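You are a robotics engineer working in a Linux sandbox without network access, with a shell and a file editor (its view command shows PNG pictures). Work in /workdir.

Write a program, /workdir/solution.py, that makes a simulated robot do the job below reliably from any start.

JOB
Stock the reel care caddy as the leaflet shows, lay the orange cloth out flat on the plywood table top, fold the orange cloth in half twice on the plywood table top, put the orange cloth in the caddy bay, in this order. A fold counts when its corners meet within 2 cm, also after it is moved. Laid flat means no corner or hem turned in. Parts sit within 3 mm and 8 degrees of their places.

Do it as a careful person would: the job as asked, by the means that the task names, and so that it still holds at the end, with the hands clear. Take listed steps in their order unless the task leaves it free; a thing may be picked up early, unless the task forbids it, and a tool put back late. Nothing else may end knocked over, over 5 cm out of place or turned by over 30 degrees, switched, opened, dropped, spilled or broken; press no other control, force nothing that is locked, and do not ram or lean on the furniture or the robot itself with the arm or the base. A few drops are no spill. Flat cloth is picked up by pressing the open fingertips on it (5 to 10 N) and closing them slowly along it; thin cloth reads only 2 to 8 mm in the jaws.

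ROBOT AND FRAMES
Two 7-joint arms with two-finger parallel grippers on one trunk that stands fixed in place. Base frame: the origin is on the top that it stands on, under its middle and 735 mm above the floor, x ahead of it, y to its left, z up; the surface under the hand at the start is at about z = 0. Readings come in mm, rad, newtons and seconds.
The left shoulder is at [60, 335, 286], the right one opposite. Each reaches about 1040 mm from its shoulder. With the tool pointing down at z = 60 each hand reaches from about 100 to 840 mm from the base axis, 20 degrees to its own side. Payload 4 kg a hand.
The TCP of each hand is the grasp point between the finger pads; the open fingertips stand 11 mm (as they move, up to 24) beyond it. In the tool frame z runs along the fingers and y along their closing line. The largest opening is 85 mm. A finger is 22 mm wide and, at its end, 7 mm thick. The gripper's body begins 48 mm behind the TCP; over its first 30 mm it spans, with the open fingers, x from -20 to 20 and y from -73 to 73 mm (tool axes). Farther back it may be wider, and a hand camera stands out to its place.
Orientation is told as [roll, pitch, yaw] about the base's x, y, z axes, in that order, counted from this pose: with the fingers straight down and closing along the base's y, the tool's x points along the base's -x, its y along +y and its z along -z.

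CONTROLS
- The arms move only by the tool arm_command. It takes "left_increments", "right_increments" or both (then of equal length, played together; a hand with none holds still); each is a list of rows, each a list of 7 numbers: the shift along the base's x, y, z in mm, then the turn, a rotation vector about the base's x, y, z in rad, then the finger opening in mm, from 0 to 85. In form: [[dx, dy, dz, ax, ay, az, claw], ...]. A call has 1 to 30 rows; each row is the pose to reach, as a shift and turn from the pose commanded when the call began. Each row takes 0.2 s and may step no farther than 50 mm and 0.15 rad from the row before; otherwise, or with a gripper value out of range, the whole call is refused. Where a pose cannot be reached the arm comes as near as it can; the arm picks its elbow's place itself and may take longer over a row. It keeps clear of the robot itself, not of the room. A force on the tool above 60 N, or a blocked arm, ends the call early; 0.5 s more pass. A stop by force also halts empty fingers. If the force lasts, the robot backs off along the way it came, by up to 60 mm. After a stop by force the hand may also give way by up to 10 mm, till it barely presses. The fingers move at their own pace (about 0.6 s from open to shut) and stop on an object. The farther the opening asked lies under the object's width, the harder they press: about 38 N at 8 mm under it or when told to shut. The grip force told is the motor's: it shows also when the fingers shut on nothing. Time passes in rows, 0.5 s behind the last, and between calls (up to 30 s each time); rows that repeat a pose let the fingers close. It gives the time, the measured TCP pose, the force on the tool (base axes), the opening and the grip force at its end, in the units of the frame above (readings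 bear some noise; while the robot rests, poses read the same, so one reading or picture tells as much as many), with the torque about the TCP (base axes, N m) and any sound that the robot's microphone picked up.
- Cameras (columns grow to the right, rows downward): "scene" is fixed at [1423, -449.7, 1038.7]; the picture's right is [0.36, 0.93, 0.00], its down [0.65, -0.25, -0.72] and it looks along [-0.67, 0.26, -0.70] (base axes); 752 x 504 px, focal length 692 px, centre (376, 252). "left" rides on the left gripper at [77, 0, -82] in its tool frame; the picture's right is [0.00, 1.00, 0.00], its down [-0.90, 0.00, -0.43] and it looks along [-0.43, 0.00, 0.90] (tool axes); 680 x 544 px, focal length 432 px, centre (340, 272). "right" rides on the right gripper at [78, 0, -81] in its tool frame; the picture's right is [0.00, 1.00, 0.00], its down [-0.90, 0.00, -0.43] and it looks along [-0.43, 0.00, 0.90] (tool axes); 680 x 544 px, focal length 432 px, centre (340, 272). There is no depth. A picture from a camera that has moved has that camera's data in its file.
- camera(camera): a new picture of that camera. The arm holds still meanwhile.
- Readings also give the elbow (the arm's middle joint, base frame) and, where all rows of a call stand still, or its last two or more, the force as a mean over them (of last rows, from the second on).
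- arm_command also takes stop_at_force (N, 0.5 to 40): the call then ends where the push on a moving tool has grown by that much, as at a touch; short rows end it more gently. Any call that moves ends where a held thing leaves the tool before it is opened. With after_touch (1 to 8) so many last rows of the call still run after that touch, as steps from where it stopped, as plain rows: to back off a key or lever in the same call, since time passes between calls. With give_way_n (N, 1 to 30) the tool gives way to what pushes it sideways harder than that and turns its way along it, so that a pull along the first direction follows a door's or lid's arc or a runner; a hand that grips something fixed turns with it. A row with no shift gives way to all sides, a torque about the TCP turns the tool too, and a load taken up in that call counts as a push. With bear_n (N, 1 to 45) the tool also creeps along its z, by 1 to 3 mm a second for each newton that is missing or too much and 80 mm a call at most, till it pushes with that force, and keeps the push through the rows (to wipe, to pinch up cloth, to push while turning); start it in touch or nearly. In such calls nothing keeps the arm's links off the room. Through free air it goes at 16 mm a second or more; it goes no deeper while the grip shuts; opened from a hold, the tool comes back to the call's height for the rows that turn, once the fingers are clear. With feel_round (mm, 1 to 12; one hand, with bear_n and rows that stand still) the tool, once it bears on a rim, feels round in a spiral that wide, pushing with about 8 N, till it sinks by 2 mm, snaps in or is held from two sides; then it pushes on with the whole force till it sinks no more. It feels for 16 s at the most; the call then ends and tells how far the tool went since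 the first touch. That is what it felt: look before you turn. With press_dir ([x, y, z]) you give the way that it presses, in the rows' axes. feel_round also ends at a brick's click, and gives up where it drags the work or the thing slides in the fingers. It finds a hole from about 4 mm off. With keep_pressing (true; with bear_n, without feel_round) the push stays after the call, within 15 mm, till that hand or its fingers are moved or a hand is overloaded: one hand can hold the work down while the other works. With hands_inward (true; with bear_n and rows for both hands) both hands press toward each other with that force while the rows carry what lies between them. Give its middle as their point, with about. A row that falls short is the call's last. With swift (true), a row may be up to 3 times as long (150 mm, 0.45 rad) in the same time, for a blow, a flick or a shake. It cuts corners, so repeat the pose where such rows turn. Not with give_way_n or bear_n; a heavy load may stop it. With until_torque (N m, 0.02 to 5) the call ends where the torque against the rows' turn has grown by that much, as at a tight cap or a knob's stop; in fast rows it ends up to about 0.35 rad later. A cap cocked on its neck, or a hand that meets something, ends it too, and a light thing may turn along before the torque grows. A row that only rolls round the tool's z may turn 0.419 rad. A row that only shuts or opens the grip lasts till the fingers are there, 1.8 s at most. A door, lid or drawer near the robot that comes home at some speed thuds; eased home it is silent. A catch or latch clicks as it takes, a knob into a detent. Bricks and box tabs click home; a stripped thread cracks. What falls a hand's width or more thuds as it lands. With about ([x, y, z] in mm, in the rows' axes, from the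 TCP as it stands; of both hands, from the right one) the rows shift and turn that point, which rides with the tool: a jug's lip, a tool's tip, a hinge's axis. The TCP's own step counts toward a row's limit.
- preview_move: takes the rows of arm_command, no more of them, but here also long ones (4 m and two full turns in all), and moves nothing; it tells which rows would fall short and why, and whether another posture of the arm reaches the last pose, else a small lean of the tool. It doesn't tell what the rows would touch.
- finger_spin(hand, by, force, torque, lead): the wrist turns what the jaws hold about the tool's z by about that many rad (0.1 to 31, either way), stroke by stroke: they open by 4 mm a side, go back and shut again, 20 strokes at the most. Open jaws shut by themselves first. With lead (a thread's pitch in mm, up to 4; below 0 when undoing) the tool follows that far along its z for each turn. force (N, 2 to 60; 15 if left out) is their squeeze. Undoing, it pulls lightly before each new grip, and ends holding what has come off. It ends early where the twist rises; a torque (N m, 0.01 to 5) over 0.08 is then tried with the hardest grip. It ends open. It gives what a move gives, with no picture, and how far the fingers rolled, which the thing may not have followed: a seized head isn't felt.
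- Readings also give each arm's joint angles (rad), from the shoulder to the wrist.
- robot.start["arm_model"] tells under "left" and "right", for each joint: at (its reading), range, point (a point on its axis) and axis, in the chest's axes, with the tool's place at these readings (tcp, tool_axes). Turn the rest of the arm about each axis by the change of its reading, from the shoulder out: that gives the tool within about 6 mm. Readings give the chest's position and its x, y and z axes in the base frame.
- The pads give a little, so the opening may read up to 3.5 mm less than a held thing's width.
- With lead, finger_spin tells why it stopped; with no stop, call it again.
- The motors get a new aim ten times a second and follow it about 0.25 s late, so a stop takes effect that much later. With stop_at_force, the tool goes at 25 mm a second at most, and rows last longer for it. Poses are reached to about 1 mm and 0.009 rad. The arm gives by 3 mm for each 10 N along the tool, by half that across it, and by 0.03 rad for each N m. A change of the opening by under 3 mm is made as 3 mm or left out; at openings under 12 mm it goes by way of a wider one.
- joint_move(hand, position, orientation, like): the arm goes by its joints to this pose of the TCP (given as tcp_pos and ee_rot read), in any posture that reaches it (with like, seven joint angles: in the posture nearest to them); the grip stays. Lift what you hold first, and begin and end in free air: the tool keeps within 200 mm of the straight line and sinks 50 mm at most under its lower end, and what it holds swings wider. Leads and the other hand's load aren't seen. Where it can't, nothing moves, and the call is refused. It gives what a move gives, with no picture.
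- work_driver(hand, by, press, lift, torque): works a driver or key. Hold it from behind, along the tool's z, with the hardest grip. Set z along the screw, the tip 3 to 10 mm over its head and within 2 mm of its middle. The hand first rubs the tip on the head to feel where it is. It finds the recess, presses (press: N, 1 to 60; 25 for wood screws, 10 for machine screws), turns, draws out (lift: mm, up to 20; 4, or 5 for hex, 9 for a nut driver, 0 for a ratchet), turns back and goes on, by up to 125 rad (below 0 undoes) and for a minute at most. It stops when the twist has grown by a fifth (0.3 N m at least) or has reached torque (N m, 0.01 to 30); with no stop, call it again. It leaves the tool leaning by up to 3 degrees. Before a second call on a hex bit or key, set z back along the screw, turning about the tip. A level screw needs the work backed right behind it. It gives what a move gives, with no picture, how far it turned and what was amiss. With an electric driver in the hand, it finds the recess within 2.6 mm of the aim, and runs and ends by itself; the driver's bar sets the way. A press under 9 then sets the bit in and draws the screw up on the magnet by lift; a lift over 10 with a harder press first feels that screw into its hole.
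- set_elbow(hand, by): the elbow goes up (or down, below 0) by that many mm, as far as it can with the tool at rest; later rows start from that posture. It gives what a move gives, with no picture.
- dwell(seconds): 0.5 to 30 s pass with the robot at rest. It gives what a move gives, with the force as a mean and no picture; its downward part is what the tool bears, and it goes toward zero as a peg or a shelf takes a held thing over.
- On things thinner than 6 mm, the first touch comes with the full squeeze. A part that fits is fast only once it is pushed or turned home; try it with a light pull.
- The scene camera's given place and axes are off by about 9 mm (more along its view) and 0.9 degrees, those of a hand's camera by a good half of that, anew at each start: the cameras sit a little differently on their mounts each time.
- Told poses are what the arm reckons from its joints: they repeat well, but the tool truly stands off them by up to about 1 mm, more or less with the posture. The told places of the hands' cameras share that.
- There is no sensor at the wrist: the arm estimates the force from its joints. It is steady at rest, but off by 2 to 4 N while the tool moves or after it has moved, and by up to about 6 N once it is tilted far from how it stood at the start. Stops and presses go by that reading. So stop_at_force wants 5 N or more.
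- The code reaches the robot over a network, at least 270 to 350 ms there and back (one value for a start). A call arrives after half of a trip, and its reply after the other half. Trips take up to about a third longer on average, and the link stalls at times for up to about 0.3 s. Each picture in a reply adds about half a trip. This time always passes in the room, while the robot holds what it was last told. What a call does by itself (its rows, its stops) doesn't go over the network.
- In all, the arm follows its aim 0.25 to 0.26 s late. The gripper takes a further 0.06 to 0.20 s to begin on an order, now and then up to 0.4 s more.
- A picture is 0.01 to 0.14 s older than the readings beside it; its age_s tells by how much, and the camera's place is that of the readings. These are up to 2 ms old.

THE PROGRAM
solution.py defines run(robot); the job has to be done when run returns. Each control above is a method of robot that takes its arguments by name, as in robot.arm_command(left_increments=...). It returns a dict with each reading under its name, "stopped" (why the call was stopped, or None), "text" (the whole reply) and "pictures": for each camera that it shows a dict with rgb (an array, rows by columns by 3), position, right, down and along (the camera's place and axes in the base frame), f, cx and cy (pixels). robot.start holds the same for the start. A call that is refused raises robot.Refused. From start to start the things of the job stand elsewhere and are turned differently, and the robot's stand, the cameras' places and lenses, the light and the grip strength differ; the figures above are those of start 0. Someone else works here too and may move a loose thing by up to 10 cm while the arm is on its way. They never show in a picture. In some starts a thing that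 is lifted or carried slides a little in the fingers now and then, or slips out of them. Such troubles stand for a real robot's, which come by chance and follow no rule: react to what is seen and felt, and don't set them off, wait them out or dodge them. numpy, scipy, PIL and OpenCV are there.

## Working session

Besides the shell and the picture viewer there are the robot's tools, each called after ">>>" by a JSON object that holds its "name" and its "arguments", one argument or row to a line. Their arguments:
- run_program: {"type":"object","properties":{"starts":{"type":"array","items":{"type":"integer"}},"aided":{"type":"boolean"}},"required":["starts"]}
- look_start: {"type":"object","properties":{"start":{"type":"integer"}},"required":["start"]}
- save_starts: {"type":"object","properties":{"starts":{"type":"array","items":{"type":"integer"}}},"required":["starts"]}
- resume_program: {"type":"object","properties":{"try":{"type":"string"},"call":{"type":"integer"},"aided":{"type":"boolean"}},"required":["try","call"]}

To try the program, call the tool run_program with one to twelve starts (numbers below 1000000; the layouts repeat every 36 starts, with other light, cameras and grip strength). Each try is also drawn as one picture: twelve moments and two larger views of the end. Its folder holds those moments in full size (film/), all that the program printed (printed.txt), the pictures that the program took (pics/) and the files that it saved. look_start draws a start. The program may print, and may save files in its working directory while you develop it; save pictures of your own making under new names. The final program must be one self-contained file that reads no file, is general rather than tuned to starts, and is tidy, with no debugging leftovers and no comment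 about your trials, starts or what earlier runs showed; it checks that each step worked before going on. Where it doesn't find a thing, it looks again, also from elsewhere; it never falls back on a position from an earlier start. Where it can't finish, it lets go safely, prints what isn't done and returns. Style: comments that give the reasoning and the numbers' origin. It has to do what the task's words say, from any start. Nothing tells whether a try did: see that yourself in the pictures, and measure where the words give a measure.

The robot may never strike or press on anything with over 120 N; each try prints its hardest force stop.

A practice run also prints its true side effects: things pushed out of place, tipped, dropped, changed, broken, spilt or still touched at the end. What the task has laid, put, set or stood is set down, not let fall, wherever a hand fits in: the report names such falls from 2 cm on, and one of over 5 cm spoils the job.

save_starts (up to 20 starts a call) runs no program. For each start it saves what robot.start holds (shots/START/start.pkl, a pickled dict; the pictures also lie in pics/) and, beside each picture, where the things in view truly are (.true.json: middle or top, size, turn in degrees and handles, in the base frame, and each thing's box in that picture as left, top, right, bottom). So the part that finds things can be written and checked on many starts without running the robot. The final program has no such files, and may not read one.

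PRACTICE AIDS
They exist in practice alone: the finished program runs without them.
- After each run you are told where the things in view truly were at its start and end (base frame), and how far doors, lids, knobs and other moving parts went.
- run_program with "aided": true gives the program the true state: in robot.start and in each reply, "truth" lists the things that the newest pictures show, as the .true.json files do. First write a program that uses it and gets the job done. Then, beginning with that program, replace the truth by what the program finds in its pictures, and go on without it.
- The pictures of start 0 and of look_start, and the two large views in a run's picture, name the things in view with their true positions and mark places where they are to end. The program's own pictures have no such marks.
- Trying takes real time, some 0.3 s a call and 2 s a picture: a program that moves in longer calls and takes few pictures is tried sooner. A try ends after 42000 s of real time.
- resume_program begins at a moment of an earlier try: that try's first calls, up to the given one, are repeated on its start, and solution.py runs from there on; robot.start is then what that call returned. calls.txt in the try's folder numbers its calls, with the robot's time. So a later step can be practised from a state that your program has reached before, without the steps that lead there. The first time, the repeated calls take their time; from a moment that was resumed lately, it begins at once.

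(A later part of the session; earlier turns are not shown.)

```bash
cd /workdir; cat src/10_head.py src/25_arms.py src/50_bench.py
```

```text
"""Stock the reel care caddy, spread the orange cloth, fold it twice and lay it in the bay.

Lengths are in mm and angles in rad unless a name says degrees. Caddy coordinates are
(u, v, z): from the caddy's middle, u along the rack toward its smallest hole, v toward
the rack and the leaflet behind it, z up from the table.
"""
import functools
import itertools
from collections import namedtuple

import cv2
import numpy as np
from scipy.ndimage import (binary_fill_holes, distance_transform_edt, gaussian_filter1d,
                           map_coordinates, maximum_filter1d)
from scipy.optimize import least_squares, minimize
from scipy.spatial.transform import Rotation as Rot

UP = np.array([0.0, 0.0, 1.0])
HANDS = ("left", "right")


class Trouble(Exception):
    """A step can't be finished; the text says what is missing."""


def unit(v):
    v = np.asarray(v, float)
    return v / np.maximum(np.linalg.norm(v, axis=-1, keepdims=True), 1e-9)


def dist(a, b):
    return float(np.linalg.norm(np.asarray(a, float) - np.asarray(b, float)))


def at(p, z):
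    """The point over p at the height z."""
    return np.array([p[0], p[1], z], float)


def heading(v):
    return float(np.arctan2(v[1], v[0]))


def toward(angle):
    return np.array([np.cos(angle), np.sin(angle), 0.0])


def wrap(angle, period=2 * np.pi):
    return (angle + period / 2) % period - period / 2


def turn(angle):
    c, s = np.cos(angle), np.sin(angle)
    return np.array([[c, -s, 0.0], [s, c, 0.0], [0.0, 0.0, 1.0]])


def to_base(pose, points):
    """Points of a frame that lies at pose (x, y, yaw) on the table, in the base frame."""
    return np.asarray(points, float) @ turn(pose[2]).T + at(pose, 0)


def from_base(pose, points):
    return (np.asarray(points, float) - at(pose, 0)) @ turn(pose[2])


def grid(centre, half, step, z):
    """Level grid of points: rows run along y, columns along x."""
    x, y = np.meshgrid(*(np.arange(-h, h + step / 2, step) for h in half))
    return np.stack([x + centre[0], y + centre[1], np.full(x.shape, float(z))], -1)


# ---------------------------------------------------------------------------- the arms

# A pose is [x, y, z, facing, lean x, lean y, opening]: facing is the heading of the tool's
# x (the camera's side), lean the way and the angle that the fingers point off plumb.
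SHOULDER = {"left": np.array([60.0, 335.0, 286.0]), "right": np.array([60.0, -335.0, 286.0])}
WRIST_BACK = 310.0      # from the TCP back to the wrist's centre, by the arm model
LONGEST = 712.0         # shoulder to wrist; the straight arm has 735 and is singular there
SHORTEST = 270.0        # the elbow's limit allows 243
CAMERA, CAMERA_PITCH = np.array([77.5, 0.0, -81.5]), 0.445
WIDE = 85.0
DOWN_AXES = np.diag([-1.0, 1.0, -1.0])   # the tool's axes at roll = pitch = yaw = 0


def pose_at(p, facing, lean=(0, 0), opening=WIDE):
    return np.array([p[0], p[1], p[2], facing, lean[0], lean[1], opening], float)


def changed(pose, z=None, opening=None, by=(0, 0, 0)):
    pose = pose + [*by, 0, 0, 0, 0]
    pose[2] = pose[2] if z is None else z
    pose[6] = pose[6] if opening is None else opening
    return pose


def leaning(pose):
    return cv2.Rodrigues(np.array([pose[5], -pose[4], 0.0]))[0]


def axes_of(pose):
    c, s = np.cos(pose[3]), np.sin(pose[3])
    return leaning(pose) @ np.array([[c, s, 0.0], [s, -c, 0.0], [0.0, 0.0, -1.0]])


def tip_drop(pose):
    """How far the fingertips' lowest corner lies under the TCP; they advance as they close."""
    x, y, z = axes_of(pose)[2]
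    return -z * (24 - 13 * (max(pose[6] - 10, 0) / 75) ** 2) + 11 * abs(x) + (pose[6] / 2 + 7) * abs(y)


def outward(hand, p):
    """Level direction from the hand's shoulder to the point."""
    return unit(at(p[:3] - SHOULDER[hand], 0))


def least_lean(hand, p, way):
    """The least lean toward way that keeps the wrist in reach (cosine rule); inf if none does."""
    d = p[:3] - SHOULDER[hand]
    need = (d @ d + WRIST_BACK ** 2 - LONGEST ** 2) / (2 * WRIST_BACK)
    most = np.hypot(d @ way, d[2])
    if need > most:
        return np.inf
    return max(0.0, np.arcsin(max(need / most, -1.0)) - np.arctan2(-d[2], d @ way))


def reaching(hand, pose):
    """The pose, leaning away from the shoulder by as much more as the arm needs to get there."""
    way = outward(hand, pose)
    for extra in np.arange(0, 1.3, 0.02):
        tried = pose + [0, 0, 0, 0, *(extra * way[:2]), 0]
        if dist(pose[:3] - WRIST_BACK * axes_of(tried)[:, 2], SHOULDER[hand]) <= LONGEST + 0.5:
            break
    return tried


def unwound(hand, poses):
    """The poses with their facings counted from the far side: the last joint has its stop where
    the camera faces the shoulder, so the hand must never turn past there."""
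    poses = np.array(poses)
    out = np.array([heading(outward(hand, pose)) for pose in poses])
    poses[:, 3] = out + wrap(poses[:, 3] - out)
    return poses


def overlook(hand, spot, height):
    """A pose whose camera sees the spot from that height, as nearly from above as it can."""
    way = outward(hand, at(spot, 0))
    for back in sorted(range(-200, 600, 20), key=lambda b: abs(b - height / 10)):
        # Aiming 0.13 rad short puts the spot in the half of the picture free of fingers.
        pose = pose_at((0, 0, 0), heading(way),
                       way * (CAMERA_PITCH + np.arctan2(back, height) - 0.13))
        pose[:3] = at(spot, height) - back * way - axes_of(pose) @ CAMERA
        arm = pose[:3] - WRIST_BACK * axes_of(pose)[:, 2] - SHOULDER[hand]
        if np.linalg.norm(arm) <= LONGEST and arm @ way > 160:   # not over the first joint
            return pose
    return None


def parking(hand):
    return pose_at((380, np.sign(SHOULDER[hand][1]) * 400, 450), 0)


class Rig:
    """Both arms and their cameras, moved by absolute poses."""

    def __init__(self, robot):
        self.robot, self.read = robot, robot.start
        self.opening = dict.fromkeys(HANDS, WIDE)
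        self.mount = {hand: np.zeros(6) for hand in HANDS}

    def width(self, hand):
        return self.read[hand + "_gripper_width"]

    def force(self, hand):
        return np.array(self.read[hand + "_force"], float)

    def pose(self, hand):
        R = Rot.from_euler("xyz", self.read[hand + "_ee_rot"]).as_matrix() @ DOWN_AXES
        lean = unit(R[:2, 2]) * np.arccos(np.clip(-R[2, 2], -1, 1))
        pose = pose_at(self.read[hand + "_tcp_pos"], 0, lean, self.opening[hand])
        pose[3] = heading(leaning(pose).T @ R[:, 0])
        return pose

    def note(self, reply):
        self.read = {**self.read, **reply}
        return reply["stopped"]

    def move(self, ways, step=45.0, **options):
        """Pass through each hand's poses, in step with the other; gives why it stopped."""
        # One more row at the end lets the arm come to rest before it is read.
        knots = {hand: unwound(hand, [self.pose(hand), *way, way[-1]]) for hand, way in ways.items()}
        counts = 1
        for knot in knots.values():
            change = np.diff(knot, axis=0)
            angle = np.abs(change[:, 3]) + np.linalg.norm(change[:, 4:6], axis=1)
            shift = np.linalg.norm(change[:, :3], axis=1)
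            counts = np.maximum(counts, np.ceil(np.maximum(shift / step, angle / 0.13)))
        rows = {hand: [changed(a + (b - a) * (k + 1) / n, opening=b[6])
                       for a, b, n in zip(knot, knot[1:], counts) for k in range(int(n))]
                for hand, knot in knots.items()}
        for first in range(0, int(counts.sum()), 30):
            call, openings = {}, dict(self.opening)
            for hand, poses in rows.items():
                now, poses = self.pose(hand), poses[first:first + 30]
                call[hand + "_increments"] = [
                    [*(pose[:3] - now[:3]).tolist(),
                     *Rot.from_matrix(axes_of(pose) @ axes_of(now).T).as_rotvec().tolist(),
                     float(pose[6])] for pose in poses]
                self.opening[hand] = poses[-1][6]
            try:
                stopped = self.note(self.robot.arm_command(**call, **options))
            except self.robot.Refused as refusal:   # the call before has fallen short
                self.opening = openings
                return str(refusal)
            if stopped:
                return stopped
        return None

    def go(self, hand, *poses, **options):
        return self.move({hand: poses}, **options)

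    def feel_down(self, hand, pose, force):
        """Go to the pose till something is touched; True if it was reached."""
        # The force is reckoned from the joints and jumps at times: a real touch stops it twice.
        return not (self.go(hand, pose, stop_at_force=force)
                    and (self.force(hand)[2] > 5 or self.go(hand, pose, stop_at_force=force)))

    def unwind(self, hand):
        """Park by the joints, with the elbow up and the wrist in the middle of its range."""
        pose = parking(hand)
        angles = Rot.from_matrix(axes_of(pose) @ DOWN_AXES).as_euler("xyz")
        self.note(self.robot.joint_move(hand=hand, position=pose[:3].tolist(),
                                        orientation=angles.tolist(),
                                        like=[0, 0.3, 0, 1.3, 0, 1.4, 0]))

    def wait(self, seconds):
        self.note(self.robot.dwell(seconds=seconds))

    def look(self, hand):
        reply = self.robot.camera(camera=hand)
        self.note(reply)
        return View(reply["pictures"][hand], self.mount[hand])


# --------------------------------------------------------------------------- the bench

# The hand as balls in the tool frame (x, y, z, radius): knuckles, body, camera, wrist.
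HAND_BALLS = np.array([[0, 0, -8, 16], [0, 38, -50, 28], [0, -38, -50, 28], [-12, 0, -100, 45],
                       [75, 0, -97, 32], [55, 22, -152, 35], [55, -22, -152, 35],
                       [0, 0, -160, 48], [0, 0, -230, 52], [0, 0, -310, 66]], float)
UPPER_ARM, FOREARM = 421.0, 314.0
LEAFLET_HEIGHT, LEAFLET_SLOPE = 265.0, np.radians(60)
TALLEST = 95.0          # top of the tallest container in the caddy
WALLS = np.array([at(-CADDY_HALF, 0), at(CADDY_HALF, RACK_Z)])
RACK = np.array([[HOLE_U[0] - 20, HOLE_V - 20, 0], [HOLE_U[-1] + 8, HOLE_V + 20, TALLEST]])
CELL = 5.0


def forearm_of(hand, wrist):
    """From the wrist to the elbow, with the elbow up."""
    span, along = min(dist(wrist, SHOULDER[hand]), LONGEST), unit(wrist - SHOULDER[hand])
    back = (span ** 2 + FOREARM ** 2 - UPPER_ARM ** 2) / (2 * span)
    return unit(UP - along * along[2]) * np.sqrt(max(FOREARM ** 2 - back ** 2, 0)) - along * back


def can_take(hand, pose):
    """Whether the pose is in reach, with the last two joints well off their stops."""
    fingers = axes_of(pose)[:, 2]
    wrist = pose[:3] - WRIST_BACK * fingers
    return bool(SHORTEST <= dist(wrist, SHOULDER[hand]) <= LONGEST + 1
                and np.hypot(*(wrist - SHOULDER[hand])[:2]) > 160
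                and np.hypot(*wrist[:2]) > 150                         # off the trunk
                and unit(forearm_of(hand, wrist)) @ fingers < 0.25     # a bend under 105 degrees
                and abs(wrap(pose[3] - heading(outward(hand, pose)))) < 2.0)


def arm_balls(hand, pose):
    """Centres and radii of balls that enclose the hand and the forearm, out to the elbow."""
    centres = pose[:3] + HAND_BALLS[:, :3] @ axes_of(pose).T
    forearm = centres[-1] + np.outer([0.25, 0.5, 0.75, 1], forearm_of(hand, centres[-1]))
    return np.vstack([centres, forearm]), np.append(HAND_BALLS[:, 3], [55.0] * 4)


def gap_between(poses):
    """The least distance between the two arms at these poses."""
    def whole_arm(hand):
        centres, radii = arm_balls(hand, poses[hand])
        upper = centres[-1] + np.outer([0.2, 0.4, 0.6, 0.8, 1], SHOULDER[hand] - centres[-1])
        return np.vstack([centres, upper]), np.append(radii, [65.0] * 5)

    (a, ra), (b, rb) = map(whole_arm, HANDS)
    return (np.linalg.norm(a[:, None] - b, axis=2) - ra[:, None] - rb).min()


def outside_box(points, low, high):
    return np.linalg.norm(np.maximum(np.maximum(low - points, points - high), 0), axis=-1)


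class Bench:
    """What the pictures have shown of the table: caddy, leaflet and the free top."""

    def __init__(self):
        self.caddy = {}       # by hand: each arm's reckoning is about 1 mm off the other's
        self.white = {}       # by hand: the labels' colour in that camera
        self.cells = grid((500, -100), (750, 850), CELL, 0)
        self.top = np.zeros(self.cells.shape[:2], bool)
        self.room = None      # distance of each cell from the border of the free top
        self.leaflet = None   # its two ends in u and its foot in v

    def frame(self):
        return np.mean(list(self.caddy.values()), 0)

    def add_view(self, hand, view):
        """Plywood and cloth are warmer than the labels; the floor and the leaflet are not."""
        pixels = view.project(self.cells)
        tones = cv2.GaussianBlur(view.sample(view.tones(self.white[hand]), pixels), (0, 0), 1)
        warm = (tones[..., 0] + tones[..., 1] > 0.13) & (tones[..., 2] > -1.3) & view.sees(pixels)
        warm = cv2.morphologyEx(warm.astype(np.uint8), cv2.MORPH_OPEN, np.ones((5, 5), np.uint8))
        labels = cv2.connectedComponents(warm, connectivity=4)[1]
        self.top |= (labels == np.bincount(labels[warm > 0], minlength=1).argmax()) & (warm > 0)
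        local = from_base(self.frame(), self.cells)[..., :2]
        caddy = (np.abs(local) < CADDY_HALF).all(-1)
        free = binary_fill_holes(self.top | caddy) & ~caddy
        self.room = CELL * (distance_transform_edt(free) - distance_transform_edt(~free))
        # The leaflet is what covers the top behind the rack; its ends are sought from outside.
        def first_covered(u, v):
            line = np.column_stack(np.broadcast_arrays(u, v, 0))
            return line[(self.room_at(to_base(self.frame(), line)) < 0).argmax()]

        foot = min(first_covered(u, np.arange(150, 400, CELL))[1] for u in (-80, -40, 0, 40))
        ends = [first_covered(side * np.arange(400, 0, -CELL), foot + 60)[0] for side in (-1, 1)]
        self.leaflet = (*ends, foot - 15)   # it may stand a little askew

    def shift_caddy(self, hand, pose):
        change = pose - self.caddy[hand]
        self.caddy = {hand: old + change for hand, old in self.caddy.items()}

    def check_caddy(self, hand, view):
        """Correct the caddy's pose by a few mm from a close view; False if it isn't there."""
        share, pose, _ = fit_rack(view, self.caddy[hand])
        if share > 0.1:
            self.shift_caddy(hand, pose)
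        return share > 0.1

    def follow_caddy(self, hand, view):
        """Find the caddy anew in a view from above: it stands loose, and someone may move it."""
        for half, spread in ((180, 0.05), (300, 0.6)):
            share, pose, _ = refind_rack(view, self.caddy[hand], half, spread)
            if share > 0.4:
                self.shift_caddy(hand, pose)
                return True
        return False

    def room_at(self, points):
        """How far these points lie inside the free top; below zero outside it."""
        index = (np.asarray(points)[..., 1::-1] - self.cells[0, 0, 1::-1]) / CELL
        room = map_coordinates(self.room, index.reshape(-1, 2).T, order=1, mode="nearest")
        return room.reshape(index.shape[:-1])

    def cloth_room(self, points):
        """The same for the cloth, which also keeps off the robot's feet."""
        feet = [np.linalg.norm((points - foot)[..., :2], axis=-1) for foot in SHOULDER.values()]
        return np.minimum.reduce([self.room_at(points), points[..., 0] - 120, *np.subtract(feet, 130)])

    def off_caddy(self, points):
        return outside_box(from_base(self.frame(), points) * [1, 1, 0], *WALLS)

    def over_tall_things(self, points):
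        """Whether cloth that hangs at these points would brush the rack or the leaflet."""
        local = from_base(self.frame(), points) * [1, 1, 0]
        first, last, foot = self.leaflet
        return min(outside_box(local, *box).min()
                   for box in (RACK, ([first, foot, 0], [last, foot + 250, 0]))) < 10

    def clearance(self, hand, pose, tallest_in_bay=0.0):
        """How far the arm keeps off the caddy, what stands in it and the leaflet."""
        centres, radii = arm_balls(hand, pose)
        local = from_base(self.frame(), centres)
        u, v, z = local.T
        first, last, foot = self.leaflet or (-400, 400, CADDY_HALF[1])
        face = (foot - v) * np.sin(LEAFLET_SLOPE) + z * np.cos(LEAFLET_SLOPE)
        aside = np.maximum(first - u, u - last)
        front = np.maximum(face, z - LEAFLET_HEIGHT)
        leaflet = np.where((aside > 0) & (front > 0), np.hypot(aside, front),
                           np.maximum(aside, front))
        walls = outside_box(local, WALLS[0], at(WALLS[1], max(RACK_Z, tallest_in_bay)))
        return (np.minimum.reduce([leaflet, walls, outside_box(local, *RACK)]) - radii).min()


def route(bench, hand, start, goal, lowest):
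    """Up, across and down to the goal, crossing no lower than lowest and clear of the bench."""
    for z in np.arange(lowest, 451, 30):
        ends = [reaching(hand, changed(pose, z=max(pose[2], z))) for pose in (start, goal)]
        ends[0][3] = ends[1][3] + wrap(ends[0][3] - ends[1][3])
        if all(bench.clearance(hand, pose, TALLEST) > 15 for pose in np.linspace(*ends, 12)[1:-1]):
            break
    return [changed(ends[0], opening=start[6]), ends[1], goal]


def travel(rig, bench, hand, goal, lowest=130.0):
    return rig.go(hand, *route(bench, hand, rig.pose(hand), goal, lowest))


def travel_both(rig, bench, goals):
    """Bring both hands to their goals: at once, in turn, or with one parked meanwhile."""
    def ways(plan):
        now = {hand: rig.pose(hand) for hand in HANDS}
        for stage in plan:
            yield {hand: unwound(hand, [now[hand], *(route(bench, hand, now[hand], stage[hand], 130)
                                                     if hand in stage else [now[hand]] * 3)])
                   for hand in HANDS}
            now.update(stage)

    def gap(plan):
        return min(gap_between({hand: way[k] + t * (way[k + 1] - way[k]) for hand, way in stage.items()})
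                   for stage in ways(plan) for k in range(3) for t in (0.2, 0.4, 0.6, 0.8))

    in_turn = [[{hand: goals[hand]} for hand in order] for order in (HANDS, HANDS[::-1])]
    plans = [[goals], *in_turn, *([{hand: parking(hand) for hand in plan[1]}, *plan] for plan in in_turn)]
    for stage in list(ways(next((plan for plan in plans if gap(plan) > 5), max(plans[1:], key=gap)))):
        moving = {hand: way[1:] for hand, way in stage.items() if np.ptp(way, axis=0).max() > 0.01}
        if moving:
            rig.move(moving)
    return all(dist(rig.pose(hand)[:3], goals[hand][:3]) < 10 for hand in HANDS)


def park(rig, bench, hand):
    if dist(rig.pose(hand)[:3], parking(hand)[:3]) > 20:
        travel(rig, bench, hand, parking(hand))


def above(hand, p, turned=0.0):
    """Fingers down over the point, the camera turned by so much from the far side."""
    return reaching(hand, pose_at(p, heading(outward(hand, p)) + turned))


def find_caddy(rig, bench, hand):
    """Look over the table, spot by spot, till the rack shows; gives the caddy's rough pose."""
    for spot in ((400, -80), (400, 200), (400, -380), (700, 150), (700, -300)):
        pose = overlook(hand, spot, 560)
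        if pose is None:
            continue
        travel(rig, bench, hand, pose) if bench.caddy else rig.go(hand, pose)
        view = rig.look(hand)
        share, caddy, edges = fit_rack(
            view, find_rack(view, spot, 450, np.radians(np.arange(0, 360, 3)))[1], True)
        if share > 0.45:
            return caddy, (view, edges)
    raise Trouble("the caddy wasn't found")


def calibrate(rig, bench, hand):
    """Find the caddy, and from views of its rack the camera's true mount.

    Turning the hand tells the mount's shift from the caddy's, moving it tells their turns apart.
    """
    caddy, overview = find_caddy(rig, bench, hand)
    sightings = [overview]
    for u, z, turned in ((70, 260, -1.2), (0, 320, 0), (-70, 240, 1.2), (-60, 300, 0.6),
                         (60, 260, -0.6), (0, 250, 0)):
        rig.go(hand, above(hand, to_base(caddy, (u, 60, z)), turned))
        rig.wait(0.5)
        view = rig.look(hand)
        share, _, edges = refind_rack(view, caddy, 180, 0.05, True)
        if share > 0.45:
            sightings.append((view, edges))
        if len(sightings) >= 4:
            pose, mount, misfits = fit_mount(sightings, caddy)
            if max(misfits) < 0.5:   # pixels
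                rig.mount[hand], bench.caddy[hand] = mount, pose
                bench.white[hand] = label_white(overview[0].place(mount), pose)
                bench.add_view(hand, overview[0])
                return
            del sightings[int(np.argmax(misfits))]
    raise Trouble(f"the {hand} camera couldn't be calibrated on the caddy")


def nearer_hand(p):
    return min(HANDS, key=lambda hand: dist(p[:2], SHOULDER[hand][:2]))


def other(hand):
    return HANDS[hand == "left"]


def survey(rig):
    """Calibrate both cameras and map the table round the caddy."""
    bench = Bench()
    rig.move({hand: [changed(rig.pose(hand), z=450)] for hand in HANDS})
    for hand in HANDS:
        rig.unwind(hand)
    for hand in HANDS:
        calibrate(rig, bench, hand)
        for u, v in itertools.product((-400, 400), (-170, 170)):
            spot = to_base(bench.caddy[hand], (u, v, 0))
            pose = overlook(hand, spot, 600)
            if spot[0] > 250 and nearer_hand(spot) == hand and pose is not None:
                travel(rig, bench, hand, pose)
                bench.add_view(hand, rig.look(hand))
        park(rig, bench, hand)
    return bench
```

```bash
cd /workdir; cat src/75_plan.py
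```

```text
# ------------------------------------------------------------- planning with the cloth

# One way to hang the cloth and lay it down: the opening of the pinches and the span between
# them, what hangs under the fingertips, the size in which it comes to lie, and how far it is
# dragged to pull it straight. A pinch takes half its opening up into the jaws. Two layers only
# buckle together over the widest opening; with less, the lower one slips.
Drape = namedtuple("Drape", "opening span hang length width drag")
SPREAD = Drape(40.0, 200.0, 295.0, SIDE, SIDE, 60.0)
FIRST_FOLD = Drape(40.0, 266.0, 138.0, SIDE / 2, SIDE, 80.0)
SECOND_FOLD = Drape(WIDE, 108.0, 120.0, SIDE / 2, SIDE / 2, 80.0)
CARRY = Drape(WIDE, 0.0, 100.0, SIDE / 2, SIDE / 2, 40.0)

# Where the held line comes to rest: its middle, its heading, and the way the cloth trails.
Lane = namedtuple("Lane", "middle heading trail")
Spot = namedtuple("Spot", "cost point closing")


def fingertip(pose):
    """The spot that the shut fingers pinch: of leaning ones it is toward their lower edge."""
    x, _, z = axes_of(pose).T
    return pose[:3] + 24 * z - 8 * np.clip(x[2] / 0.15, -1, 1) * x


def tips_at(point, facing, lean, opening=0.0):
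    pose = pose_at(point, facing, lean, opening)
    return changed(pose, by=point - fingertip(pose))


def touching(point, facing, lean, opening):
    """The pose whose fingertips just touch one layer of cloth there."""
    pose = tips_at(point, facing, lean, opening)
    return changed(pose, z=point[2] + 1 + tip_drop(pose))


def workable(bench, poses, margin=8):
    return (all(can_take(hand, pose) and bench.clearance(hand, pose) > margin
                for hand, pose in poses.items()) and (len(poses) < 2 or gap_between(poses) > 6))


def cheapest(options, count=None):
    return sorted(options, key=lambda option: option[0])[:count]


def pinch_poses(bench, hand, spots, opening):
    """(cost, pose) of pinches there. Both fingertips must touch, so they lean only sideways."""
    options = []
    for (cost, point, closing), side in itertools.product(spots, (-1, 1)):
        facing = closing + side * np.pi / 2
        twist = abs(wrap(facing - heading(outward(hand, point))))
        floors = floor_under(bench.frame(), point + np.outer([-1, 0, 1], toward(closing)) * (opening / 2 + 14))
        if twist < 2 and dist(point[:2], SHOULDER[hand][:2]) < 940 and floors.max() == floors.min() < RACK_Z:
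            for lean in np.radians(np.arange(-42, 43, 7)):
                pose = touching(at(point, floors[0]), facing, toward(facing) * lean, opening)
                # Bench.clearance takes the bay as filled to the brim.
                if workable(bench, {hand: changed(pose, by=UP * RACK_Z * (floors[0] > 0))}, 4):
                    options.append((cost + 3 * lean ** 2 + 0.03 * twist ** 2, pose))
    return cheapest(options)


def pinch_pairs(bench, ends, opening):
    """(cost, poses by hand), cheapest first, for a hand at one of the spots of each end."""
    pairs = []
    for order in (ends, ends[::-1]):
        left, right = (pinch_poses(bench, *job, opening)[:16] for job in zip(HANDS, order))
        pairs += [(a[0] + b[0], dict(zip(HANDS, (a[1], b[1])))) for a in left for b in right]
    return (pair for pair in cheapest(pairs) if gap_between(pair[1]) > 12)


def corner_spots(outline, corner, partner, offset):
    """Pinches that far from the tip along its hem, with both fingertips on the cloth."""
    hem = max((turn(side * np.pi / 4) @ corner.inward for side in (-1, 1)),
              key=lambda hem: hem @ (partner - corner.point))
    wanted = corner.point + hem * offset
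    points, spots = grid(wanted, (45, 45), 3, 0).reshape(-1, 3), []
    for turned in np.radians(np.arange(-90, 90, 22.5)):
        closing = heading(hem) + turned
        pads = np.array([toward(closing) * s * (SPREAD.opening / 2 + 5)
                         + toward(closing + np.pi / 2) * t for s in (-1, 0, 1) for t in (-10, 10)])
        good = points[(outline.inside(points[:, None] + pads) > 2).all(1)]
        if len(good):
            away = np.linalg.norm(good - wanted, axis=1)
            # A ridge along the hem would leave the hem creased under; one across it doesn't.
            spots.append(Spot(away.min() / 30 + 2 * abs(turned), good[away.argmin()], closing))
    return spots


def fold_pinches(bench, quad, drape, count=1):
    """Pinch pairs at both ends of a line that halves the longer sides, closing across it."""
    pairs = []
    for k in (0, 1):
        a, b, c, d = np.roll(quad, k, 0)
        if dist(a, b) > 0.75 * dist(b, c):
            ends = (a + b) / 2, (c + d) / 2
            inset = unit(ends[1] - ends[0]) * (drape.width - drape.span) / 2
            spots = [[Spot(0, point, heading(inset) + np.pi / 2)]
                     for point in (ends[0] + inset, ends[1] - inset)]
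            pairs += itertools.islice(pinch_pairs(bench, spots, drape.opening), count)
    return cheapest(pairs)


def laid_quad(lane, drape):
    return np.array([lane.middle + toward(lane.heading) * a * drape.width / 2
                     + lane.trail * (drape.hang - b * drape.length)
                     for a, b in ((-1, 1), (1, 1), (1, 0), (-1, 0))])


def laying(lane, drape):
    """Where the pinches' middle passes: down a slope, so the hem trails from its first touch."""
    hang, drag = drape.hang, drape.drag
    return [lane.middle + lane.trail * back + UP * up for back, up in
            ((hang + drag + 20, hang + 28), (hang + drag / 2 - 10, hang - 22), (drag / 2 + 25, 40),
             (15, 18), (0, 14))]


class Hold:
    """The hands on the cloth as one rigid frame: it turns as a whole, so nothing is twisted."""

    def __init__(self, poses):
        self.hands = list(poses)
        tips = np.array([fingertip(pose) for pose in poses.values()])
        self.middle, self.span = at(tips.mean(0), 0), dist(tips[0, :2], tips[-1, :2])
        self.heading = heading(tips[-1] - tips[0]) if self.span else poses[self.hands[0]][3]
        self.facings = [pose[3] - self.heading for pose in poses.values()]
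        # Hands that are close together keep leaning apart; any other lean is only for reach.
        self.leans = [pose[4:6] @ toward(self.heading)[:2] * (0 < self.span < 170)
                      for pose in poses.values()]

    def poses(self, middle, angle):
        """The hands' poses with the pinches' middle there and their line at that heading."""
        poses = {}
        for hand, side, facing, apart in zip(self.hands, (-0.5, 0.5), self.facings, self.leans):
            point = middle + toward(angle) * side * self.span
            for extra in np.arange(0, 1.4, 0.05):
                pose = tips_at(point, angle + facing,
                               toward(angle) * apart + outward(hand, point) * extra)
                if dist(pose[:3] - WRIST_BACK * axes_of(pose)[:, 2], SHOULDER[hand]) <= LONGEST:
                    break
            poses[hand] = pose
        return poses

    def way_to(self, bench, lane, drape):
        """The (middle, heading) places from the pinches up, over and down the lane; or None."""
        down = laying(lane, drape)
        # With one hand it may turn either way round; two hands never change sides.
        last = self.heading + wrap(lane.heading - self.heading)
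        over = [(self.middle + at(down[0] - self.middle, 0) * t, self.heading + (last - self.heading) * t)
                for t in np.linspace(0, 1, 7)]

        def brushes(places):
            return bench.over_tall_things(np.array([p + toward(angle) * drape.width * t for p, angle in places
                                                    for t in np.linspace(-0.5, 0.5, 7)]))

        z = down[0][2] + 15 + TALLEST * brushes(over[1:])
        way = ([(at(self.middle, up), self.heading) for up in (40, z / 2)]
               + [(at(p, z), angle) for p, angle in over] + [(p, last) for p in down])
        checks = [way[k] for k in (-1, -5, -4, 5, 2)] + [(at(down[-1], 150), last)]   # and to leave
        if brushes(way[-5:-3]) or not all(workable(bench, self.poses(*place), 4) for place in checks):
            return None
        return way


def bay_lanes(bench):
    """Along the rack, so that the hem comes down 20 mm inside one end wall and is dragged off it."""
    caddy = bench.frame()
    for side, turned in itertools.product((-1, 1), (-np.pi / 2, np.pi / 2)):
        u = side * (BAY_HALF[0] - 20 - (CARRY.hang + CARRY.drag + 20))
        yield Lane(to_base(caddy, (u, BAY_MIDDLE[1] - 3, BAY_Z)), caddy[2] + turned, side * toward(caddy[2]))


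def carry_plans(bench, quad, trail, lanes):
    """(cost, poses, lane, way) to take the folded cloth by its last fold, with one finger behind
    it on the table, and lay it in one of the lanes."""
    a, b = sorted(quad, key=lambda corner: corner @ trail)[:2]
    across = np.cross(unit(at(b - a, 0)), UP)
    across *= np.sign(across @ trail)
    spot, plans = Spot(0, (a + b) / 2 + across * (CARRY.opening / 2 - 8), heading(across)), []
    for hand in HANDS:
        for (cost, pose), lane in itertools.product(pinch_poses(bench, hand, [spot], CARRY.opening)[:2], lanes):
            hold = Hold({hand: pose})
            way = hold.way_to(bench, lane, CARRY)
            turns_over = (across @ toward(hold.heading + np.pi / 2)) * (lane.trail @ toward(lane.heading + np.pi / 2)) < 0
            if way:
                plans.append((cost + 0.1 * abs(wrap(lane.heading - hold.heading)) + V["carry_flip"] * turns_over, {hand: pose}, lane, way))
    return cheapest(plans)


class Lanes:
    """The places where cloth can be laid in one way, best first. then(lane) is the cost of
    taking it up from there for the next step."""

    def __init__(self, bench, drape, then):
        self.bench, self.drape, self.then = bench, drape, functools.cache(lambda k: then(self.all[k][1]))
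        middles = bench.cells[::4, ::4].reshape(-1, 3)
        middles, self.all = middles[bench.cloth_room(middles) > 25], []
        # From the left hand's pinch to the right hand's is the base's -y, give or take 105 degrees.
        for angle, side in itertools.product(np.radians(np.arange(-195, 16, 15)), (-1, 1)):
            trail = np.cross(UP, toward(angle)) * side
            quad = laid_quad(Lane(0, angle, trail), drape)
            # The hem comes down farther back and is dragged to its place.
            room, landing = (bench.cloth_room(middles[:, None] + border_of(quad, 5) + trail * back).min(1)
                             for back in (0, drape.drag - 20))
            cost = np.maximum(60 - np.minimum(room, landing + 15), 0) / 20 + 100 * (room < 28) + 100 * (landing < 15)
            for hand, end in zip(HANDS, (-0.5, 0.5)):
                # With the fingers plumb an arm reaches 720 mm; in the air it may lean for more.
                for back, easy in ((0, 700), (drape.hang + drape.drag, 820)):
                    point = middles + toward(angle) * end * drape.span + trail * back
                    reach = np.linalg.norm((point - SHOULDER[hand])[:, :2], axis=1)
                    cost += (np.maximum(np.maximum(reach - easy, 430 - reach), 0) / 130) ** 2
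                cost += (np.linalg.norm((middles + quad.mean(0) - SHOULDER[hand])[:, :2], axis=1) / 800) ** 4
            self.all += [(cost[k], Lane(middles[k], angle, trail)) for k in np.argsort(cost)[:8] if cost[k] < 15]
        self.all = cheapest(self.all)

    def best(self, hold, extra=lambda lane: 0):
        """(cost, lane, way) of the best one that these hands can follow; extra is a further cost."""
        best = np.inf, None, None
        for cost, k in cheapest((cost + 0.25 * abs(wrap(lane.heading - hold.heading)) + extra(lane), k)
                                for k, (cost, lane) in enumerate(self.all)):
            if cost > best[0] - 0.3:
                break
            way = hold.way_to(self.bench, self.all[k][1], self.drape)
            if way and cost + self.then(k) < best[0]:
                best = cost + self.then(k), self.all[k][1], way
        return best


def least_cost(options):
    return options[0][0] if options else 6.0
```

```bash
cd /workdir; cat src/80_cloth.py src/90_run.py
```

```text
# ------------------------------------------------------------------ handling the cloth

V = dict(bonus=lambda a, b: 0, offset=45, flip=-6, wipe=True, first=40.0, carry_wipe=False, carry_flip=1.0)


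class Folding:
    """Spreads the cloth, folds it twice and lays it in the bay."""

    def __init__(self, rig, bench):
        self.rig, self.bench = rig, bench
        self.spot, self.lane = None, None    # where the cloth was last seen or laid
        self.chance = np.random.default_rng(0)
        self.lanes = {
            SPREAD: Lanes(bench, SPREAD, lambda lane: least_cost(
                fold_pinches(bench, laid_quad(lane, SPREAD), FIRST_FOLD))),
            FIRST_FOLD: Lanes(bench, FIRST_FOLD, lambda lane: least_cost(
                fold_pinches(bench, laid_quad(lane, FIRST_FOLD), SECOND_FOLD))),
            SECOND_FOLD: Lanes(bench, SECOND_FOLD, lambda lane: least_cost(
                carry_plans(bench, laid_quad(lane, SECOND_FOLD), lane.trail, list(bay_lanes(bench)))))}

    def alone(self, hand, goal):
        """One hand goes to the goal, the other out of its way."""
        return travel_both(self.rig, self.bench, {hand: goal, other(hand): parking(other(hand))})

    def look_at(self, spot, height):
        hand = nearer_hand(spot)
        for height in range(height, 601, 40):
            pose = overlook(hand, spot, height)
            if pose is not None and self.bench.clearance(hand, pose) > 15 and self.alone(hand, pose):
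                return see_cloth(self.rig.look(hand), self.bench, hand, spot)
        return None

    def look(self, height=520):
        """Look down on the cloth till a picture shows all of it; search the table if need be."""
        spots = [to_base(self.bench.frame(), (u, v, 0)) for u, v in
                 ((380, 0), (380, -250), (380, 250), (0, -250), (-380, 0))]
        spots = [self.spot] * (self.spot is not None) + spots
        for _ in range(9):
            outline = self.look_at(spots.pop(0), height) if spots else None
            if outline is not None:
                self.spot = outline.centre
                if outline.whole:
                    return outline
                spots.insert(0, outline.centre)
            height = 600
        raise Trouble("the cloth wasn't found")

    def holding(self, hand):
        return self.rig.opening[hand] == 0 and self.rig.width(hand) > 1.1

    def bear(self, changes, force, steps):
        """Press the fingertips on the table while each hand goes to its (opening, shift)."""
        ways = {}
        for hand, (opening, shift) in changes.items():
            here = self.rig.pose(hand)
            ways[hand] = [here] * 7    # the push takes over a second to build up
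            for share in np.minimum(np.arange(1, steps + 3) / steps, 1):
                pose = changed(here, opening=here[6] + (opening - here[6]) * share, by=shift * share)
                ways[hand].append(changed(pose, by=UP * (tip_drop(pose) - tip_drop(here))))
        self.rig.move(ways, bear_n=force, press_dir=[0, 0, -1])

    def sideways(self, poses, share):
        """For each hand that share of its opening, along its jaws and toward the other hand."""
        middle = np.mean([pose[:3] for pose in poses.values()], 0)
        jaws = {hand: at(axes_of(pose)[:, 1], 0) for hand, pose in poses.items()}
        return {hand: jaws[hand] * (jaws[hand] @ unit(at(middle - pose[:3], 0))) * share
                for hand, pose in poses.items()}

    def pinch(self, poses):
        """Press the open fingertips on the cloth and close them slowly; gives the hold or None."""
        rig = self.rig
        hover = {hand: reaching(hand, changed(pose, by=70 * UP)) for hand, pose in poses.items()}
        if not travel_both(rig, self.bench, {hand: hover.get(hand, parking(hand)) for hand in HANDS}):
            return None
        for up, step in ((22, 45), (5, 8)):
            rig.move({hand: [changed(pose, by=up * UP)] for hand, pose in poses.items()}, step)
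        # The cloth between two hands can't stretch: the inner fingertips stay where they are.
        opening = max(pose[6] for pose in poses.values())
        shifts = self.sideways(poses, opening / 2)
        self.bear({hand: (0, shifts[hand]) for hand in poses}, 8, int(opening / 8))
        hold = Hold({hand: rig.pose(hand) for hand in poses})
        rig.move({hand: [changed(rig.pose(hand), by=12 * UP)] for hand in poses})
        if all(map(self.holding, poses)):
            return hold
        self.smooth_out(poses, opening)
        return None

    def withdraw(self, hands, opening, away=np.zeros(3)):
        rig = self.rig
        rig.move({hand: [changed(rig.pose(hand), opening=opening)] * 2
                  + [reaching(hand, changed(rig.pose(hand), opening=opening, by=by))
                     for by in (away + 15 * UP, away + 100 * UP)] for hand in hands}, 25)

    def smooth_out(self, hands, opening):
        """Undo the pinches: the fingertips press on the cloth as they open, and pull it flat."""
        rig = self.rig
        rig.move({hand: [changed(rig.pose(hand), by=-8 * UP)] for hand in hands}, 8)
        shifts = self.sideways({hand: rig.pose(hand) for hand in hands}, -opening / 2)
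        self.bear({hand: (opening, shifts[hand]) for hand in hands}, 5, 6)
        self.withdraw(hands, opening)

    def carry(self, hold, places, step=22.0, **options):
        """Move the hold through these (middle, heading) places."""
        stations = [hold.poses(*place) for place in places]
        for _ in range(3):   # a hand that loses the cloth stops the call
            if not self.rig.move({hand: [poses[hand] for poses in stations] for hand in hold.hands},
                                 step, **options) or options:
                break
            here = self.rig.pose(hold.hands[0])
            nearest = np.argmin([dist(poses[hold.hands[0]][:3], here[:3]) for poses in stations])
            stations = stations[min(nearest + 1, len(stations) - 1):]
        hold.middle, hold.heading = places[-1]

    def stretch(self, hold):
        """Move the hands apart till the cloth between them is taut."""
        rig, along, widest = self.rig, toward(hold.heading), 1.3 * SIDE
        left, right = hold.hands
        for _ in range(8):
            hold.span = widest
            self.carry(hold, [(hold.middle, hold.heading)], stop_at_force=6)
            hold.span = dist(*(fingertip(rig.pose(hand)) for hand in hold.hands))
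            pull = (rig.force(left) - rig.force(right)) @ along / 2
            if pull > 2.5 or hold.span > widest - 5 or not all(map(self.holding, hold.hands)):
                break
        hold.span -= 4 + 2 * max(pull, 0)   # the arms give by about 1 mm a newton each
        print("NOTE stretch", round(hold.span), round(pull, 1))

    def lay(self, hold, way, lane, drape):
        """Follow the way that Hold.way_to gave, or its end; its last five places are the lane."""
        self.carry(hold, way[:-4])
        self.rig.wait(0.5)   # till it hangs still
        self.carry(hold, way[-4:], step=18)
        self.spot, self.lane = laid_quad(lane, drape).mean(0), lane

    def spread_plans(self, outline, flip):
        """Ways to hang the cloth from two tips, best first: neighbouring true corners are best.
        flip is the merit of laying it with its other face up."""
        pairs = []
        for a, b in itertools.combinations(outline.corners(), 2):
            apart = dist(a.point, b.point) / SIDE
            merit = a.score + b.score + 0.7 * min(apart, 1) - 8 * max(apart - 1.03, 0) + V["bonus"](a, b)
            pairs += [(self.chance.normal(0, 0.05) - merit, a, b)] * (apart > 0.4)
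        plans = []
        for flaw, a, b in cheapest(pairs):
            if plans and flaw + 0.15 > least_cost(cheapest(plans)):
                break
            # A pinch close to a true corner would leave it creased.
            offset = V["offset"] if dist(a.point, b.point) > 0.85 * SIDE else 25
            ends = [corner_spots(outline, a, b.point, offset), corner_spots(outline, b, a.point, offset)]
            for cost, poses in itertools.islice(pinch_pairs(self.bench, ends, SPREAD.opening), 2):
                hold = Hold(poses)
                across = toward(hold.heading + np.pi / 2)
                body = np.clip((outline.centre - hold.middle) @ across / 80, -1, 1)
                hold.span, hold.leans = max(hold.span, 220), [0, 0]

                def turns_over(lane):
                    return -body * (lane.trail @ toward(lane.heading + np.pi / 2))

                extra, lane, way = self.lanes[SPREAD].best(
                    hold, lambda lane: abs(flip) - flip * turns_over(lane))
                if lane:
                    plans.append((flaw + 0.1 * (cost + 0.5 * extra), poses, lane, way, turns_over(lane)))
        return cheapest(plans)

    def spread(self, outline, flip):
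        plans = self.spread_plans(outline, flip)
        if not plans:
            return self.drag(outline)
        _, poses, lane, way, turned_over = plans[0]
        print("NOTE spread", round(_, 2), [(fingertip(q)[:2].round(), round(np.degrees(wrap(q[3] - Hold(poses).heading - np.pi / 2, np.pi)))) for q in poses.values()], lane, "over %.1f" % turned_over)
        hold = self.pinch(poses)
        if hold is None:
            return
        easiest = min(range(2, len(way) - 4), key=lambda k: max(
            dist(way[k][0], shoulder) for shoulder in SHOULDER.values()))
        self.carry(hold, way[:easiest + 1])
        if all(map(self.holding, HANDS)):
            self.stretch(hold)
        hold.leans = [0, 0]
        self.lay(hold, way[easiest:], lane, SPREAD)
        if turned_over > 0.3:
            self.withdraw(HANDS, 16, -30 * lane.trail)   # brushes the held hem forward
        else:
            self.smooth_out(HANDS, SPREAD.opening + 8)

    def drag(self, outline):
        """With one hand, hang the cloth from a tip and lay it where both arms reach it."""
        options = [(cost - 3 * corner.score, hand, pose) for corner in outline.corners() for hand in HANDS
                   for cost, pose in pinch_poses(self.bench, hand, corner_spots(
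                       outline, corner, outline.centre, 15), SPREAD.opening)[:2]]
        for _, hand, pose in cheapest(options, 8):
            _, lane, way = self.lanes[SPREAD].best(Hold({hand: pose}))
            if lane:
                print("NOTE drag", hand, pose, lane)
                hold = self.pinch({hand: pose})
                if hold:
                    self.lay(hold, way, lane, SPREAD)
                    self.withdraw([hand], SPREAD.opening)
                return
        raise Trouble("the cloth lies where no hand can pinch it")

    def sweep(self, point, lack):
        """Brush what is turned over there outward with the shut fingertips, and press it flat."""
        rig, out, options = self.rig, unit(lack), []
        ends = [point - lack * 2 - out * 30, point - out * 9]
        for hand, turned, far, tilt in itertools.product(HANDS, (0, -1, 1), np.arange(0, 1, 0.1), (0, 0.3)):
            lean = outward(hand, point) * far + out * tilt
            poses = [touching(at(p, 0), heading(outward(hand, point)) + turned, lean, 0) for p in ends]
            if all(workable(self.bench, {hand: changed(pose, by=UP * up)}, 2)
                   for pose in poses for up in (0, 40)):
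                options.append((far + tilt + 0.1 * abs(turned), hand, poses))
        for _, hand, (first, last) in cheapest(options, 1):
            if self.alone(hand, changed(first, by=40 * UP)):
                rig.go(hand, changed(first, by=6 * UP), changed(last, by=4 * UP), step=12)
                self.bear({hand: (0, out * 4)}, 5, 1)
                rig.go(hand, changed(rig.pose(hand), by=40 * UP))

    def tidy(self, outline):
        """Turn out the corners and hems of cloth that is nearly flat; gives its outline once it
        lies flat, else None."""
        doubtful = None
        # A crease springs back to 55 degrees when ironed, which leaves a corner 8 mm short.
        for allowed in (7, 12, 12):
            square = outline.square(self.front())
            if square is None:
                return None
            faults = [(point, outline.lack_at(point)) for a, b in zip(square, np.roll(square, 1, 0))
                      for point in np.linspace(a, b, 5)[1:-1]]
            faults = [fault for fault in faults if np.linalg.norm(fault[1]) > 12]
            # Seen aslant a raised corner seems to lie flat, so look at each from straight above.
            for corner in square:
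                if doubtful is None or any(dist(corner, point) < 100 for point, _ in doubtful):
                    lack = (self.look_at(corner, 220) or outline).lack_at(corner)
                    print("NOTE corner", corner[:2].round(), "lack %.0f overview %.0f" % (np.linalg.norm(lack), np.linalg.norm(outline.lack_at(corner))))
                    faults += [(corner, lack)] * int(np.linalg.norm(lack) > allowed)
            if not faults:
                return outline
            if doubtful and (allowed == 12 and sum(np.linalg.norm(lack) for _, lack in faults)
                             > sum(np.linalg.norm(lack) for _, lack in doubtful) - 8):
                return None
            for fault in faults:
                print("NOTE sweep", fault[0][:2].round(), fault[1][:2].round())
                self.sweep(*fault)
            outline, doubtful = self.look(), faults
        return None

    def fold(self, outline, drape):
        """Lift the cloth by the line that halves it, so that it hangs double, and lay it down."""
        plans = []
        for cost, poses in fold_pinches(self.bench, outline.quad(), drape, 3):
            extra, lane, way = self.lanes[drape].best(Hold(poses))
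            plans += [(cost + extra, poses, lane, way)] * bool(lane)
        for cost, poses, lane, way in cheapest(plans, 1):
            print("NOTE fold", round(cost, 2), [q.round(2).tolist() for q in poses.values()], lane)
            if drape == FIRST_FOLD and V["first"] != drape.opening:
                poses = {h: touching(at(fingertip(q), 0), q[3], q[4:6], V["first"]) for h, q in poses.items()}
            hold = self.pinch(poses)
            if hold:
                self.lay(hold, way, lane, drape)
                self.withdraw(HANDS, drape.opening / 2, -12 * lane.trail)
                return True
        return False

    def stow(self, outline, lanes):
        for _, poses, lane, way in carry_plans(self.bench, outline.quad(), self.lane.trail, lanes)[:1]:
            print("NOTE stow", round(_, 2), [q.round(2).tolist() for q in poses.values()], lane)
            hold = self.pinch(poses)
            if hold:
                self.lay(hold, way, lane, CARRY)
                if V["carry_wipe"]:
                    self.smooth_out(poses, 70)
                else:
                    self.withdraw(poses, 60)
                return True
        return False

    def flatten(self):
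        """Spread the cloth till it lies flat; gives its outline then."""
        for _ in range(12):
            outline = self.look()
            nearly = outline.square(self.front()) is not None
            flat = self.tidy(outline)
            if flat:
                return flat
            # What brushing doesn't turn out is tucked under, and must be brought to the top.
            self.spread(self.look() if nearly else outline, 6.0 if nearly else V["flip"])
        raise Trouble("the cloth doesn't lie flat")

    def front(self):
        return -self.lane.trail if self.lane else UP
def run(robot):
    rig = Rig(robot)
    bench = survey(rig)
    Stocking(rig, bench).stock()
    for hand in HANDS:
        park(rig, bench, hand)
```

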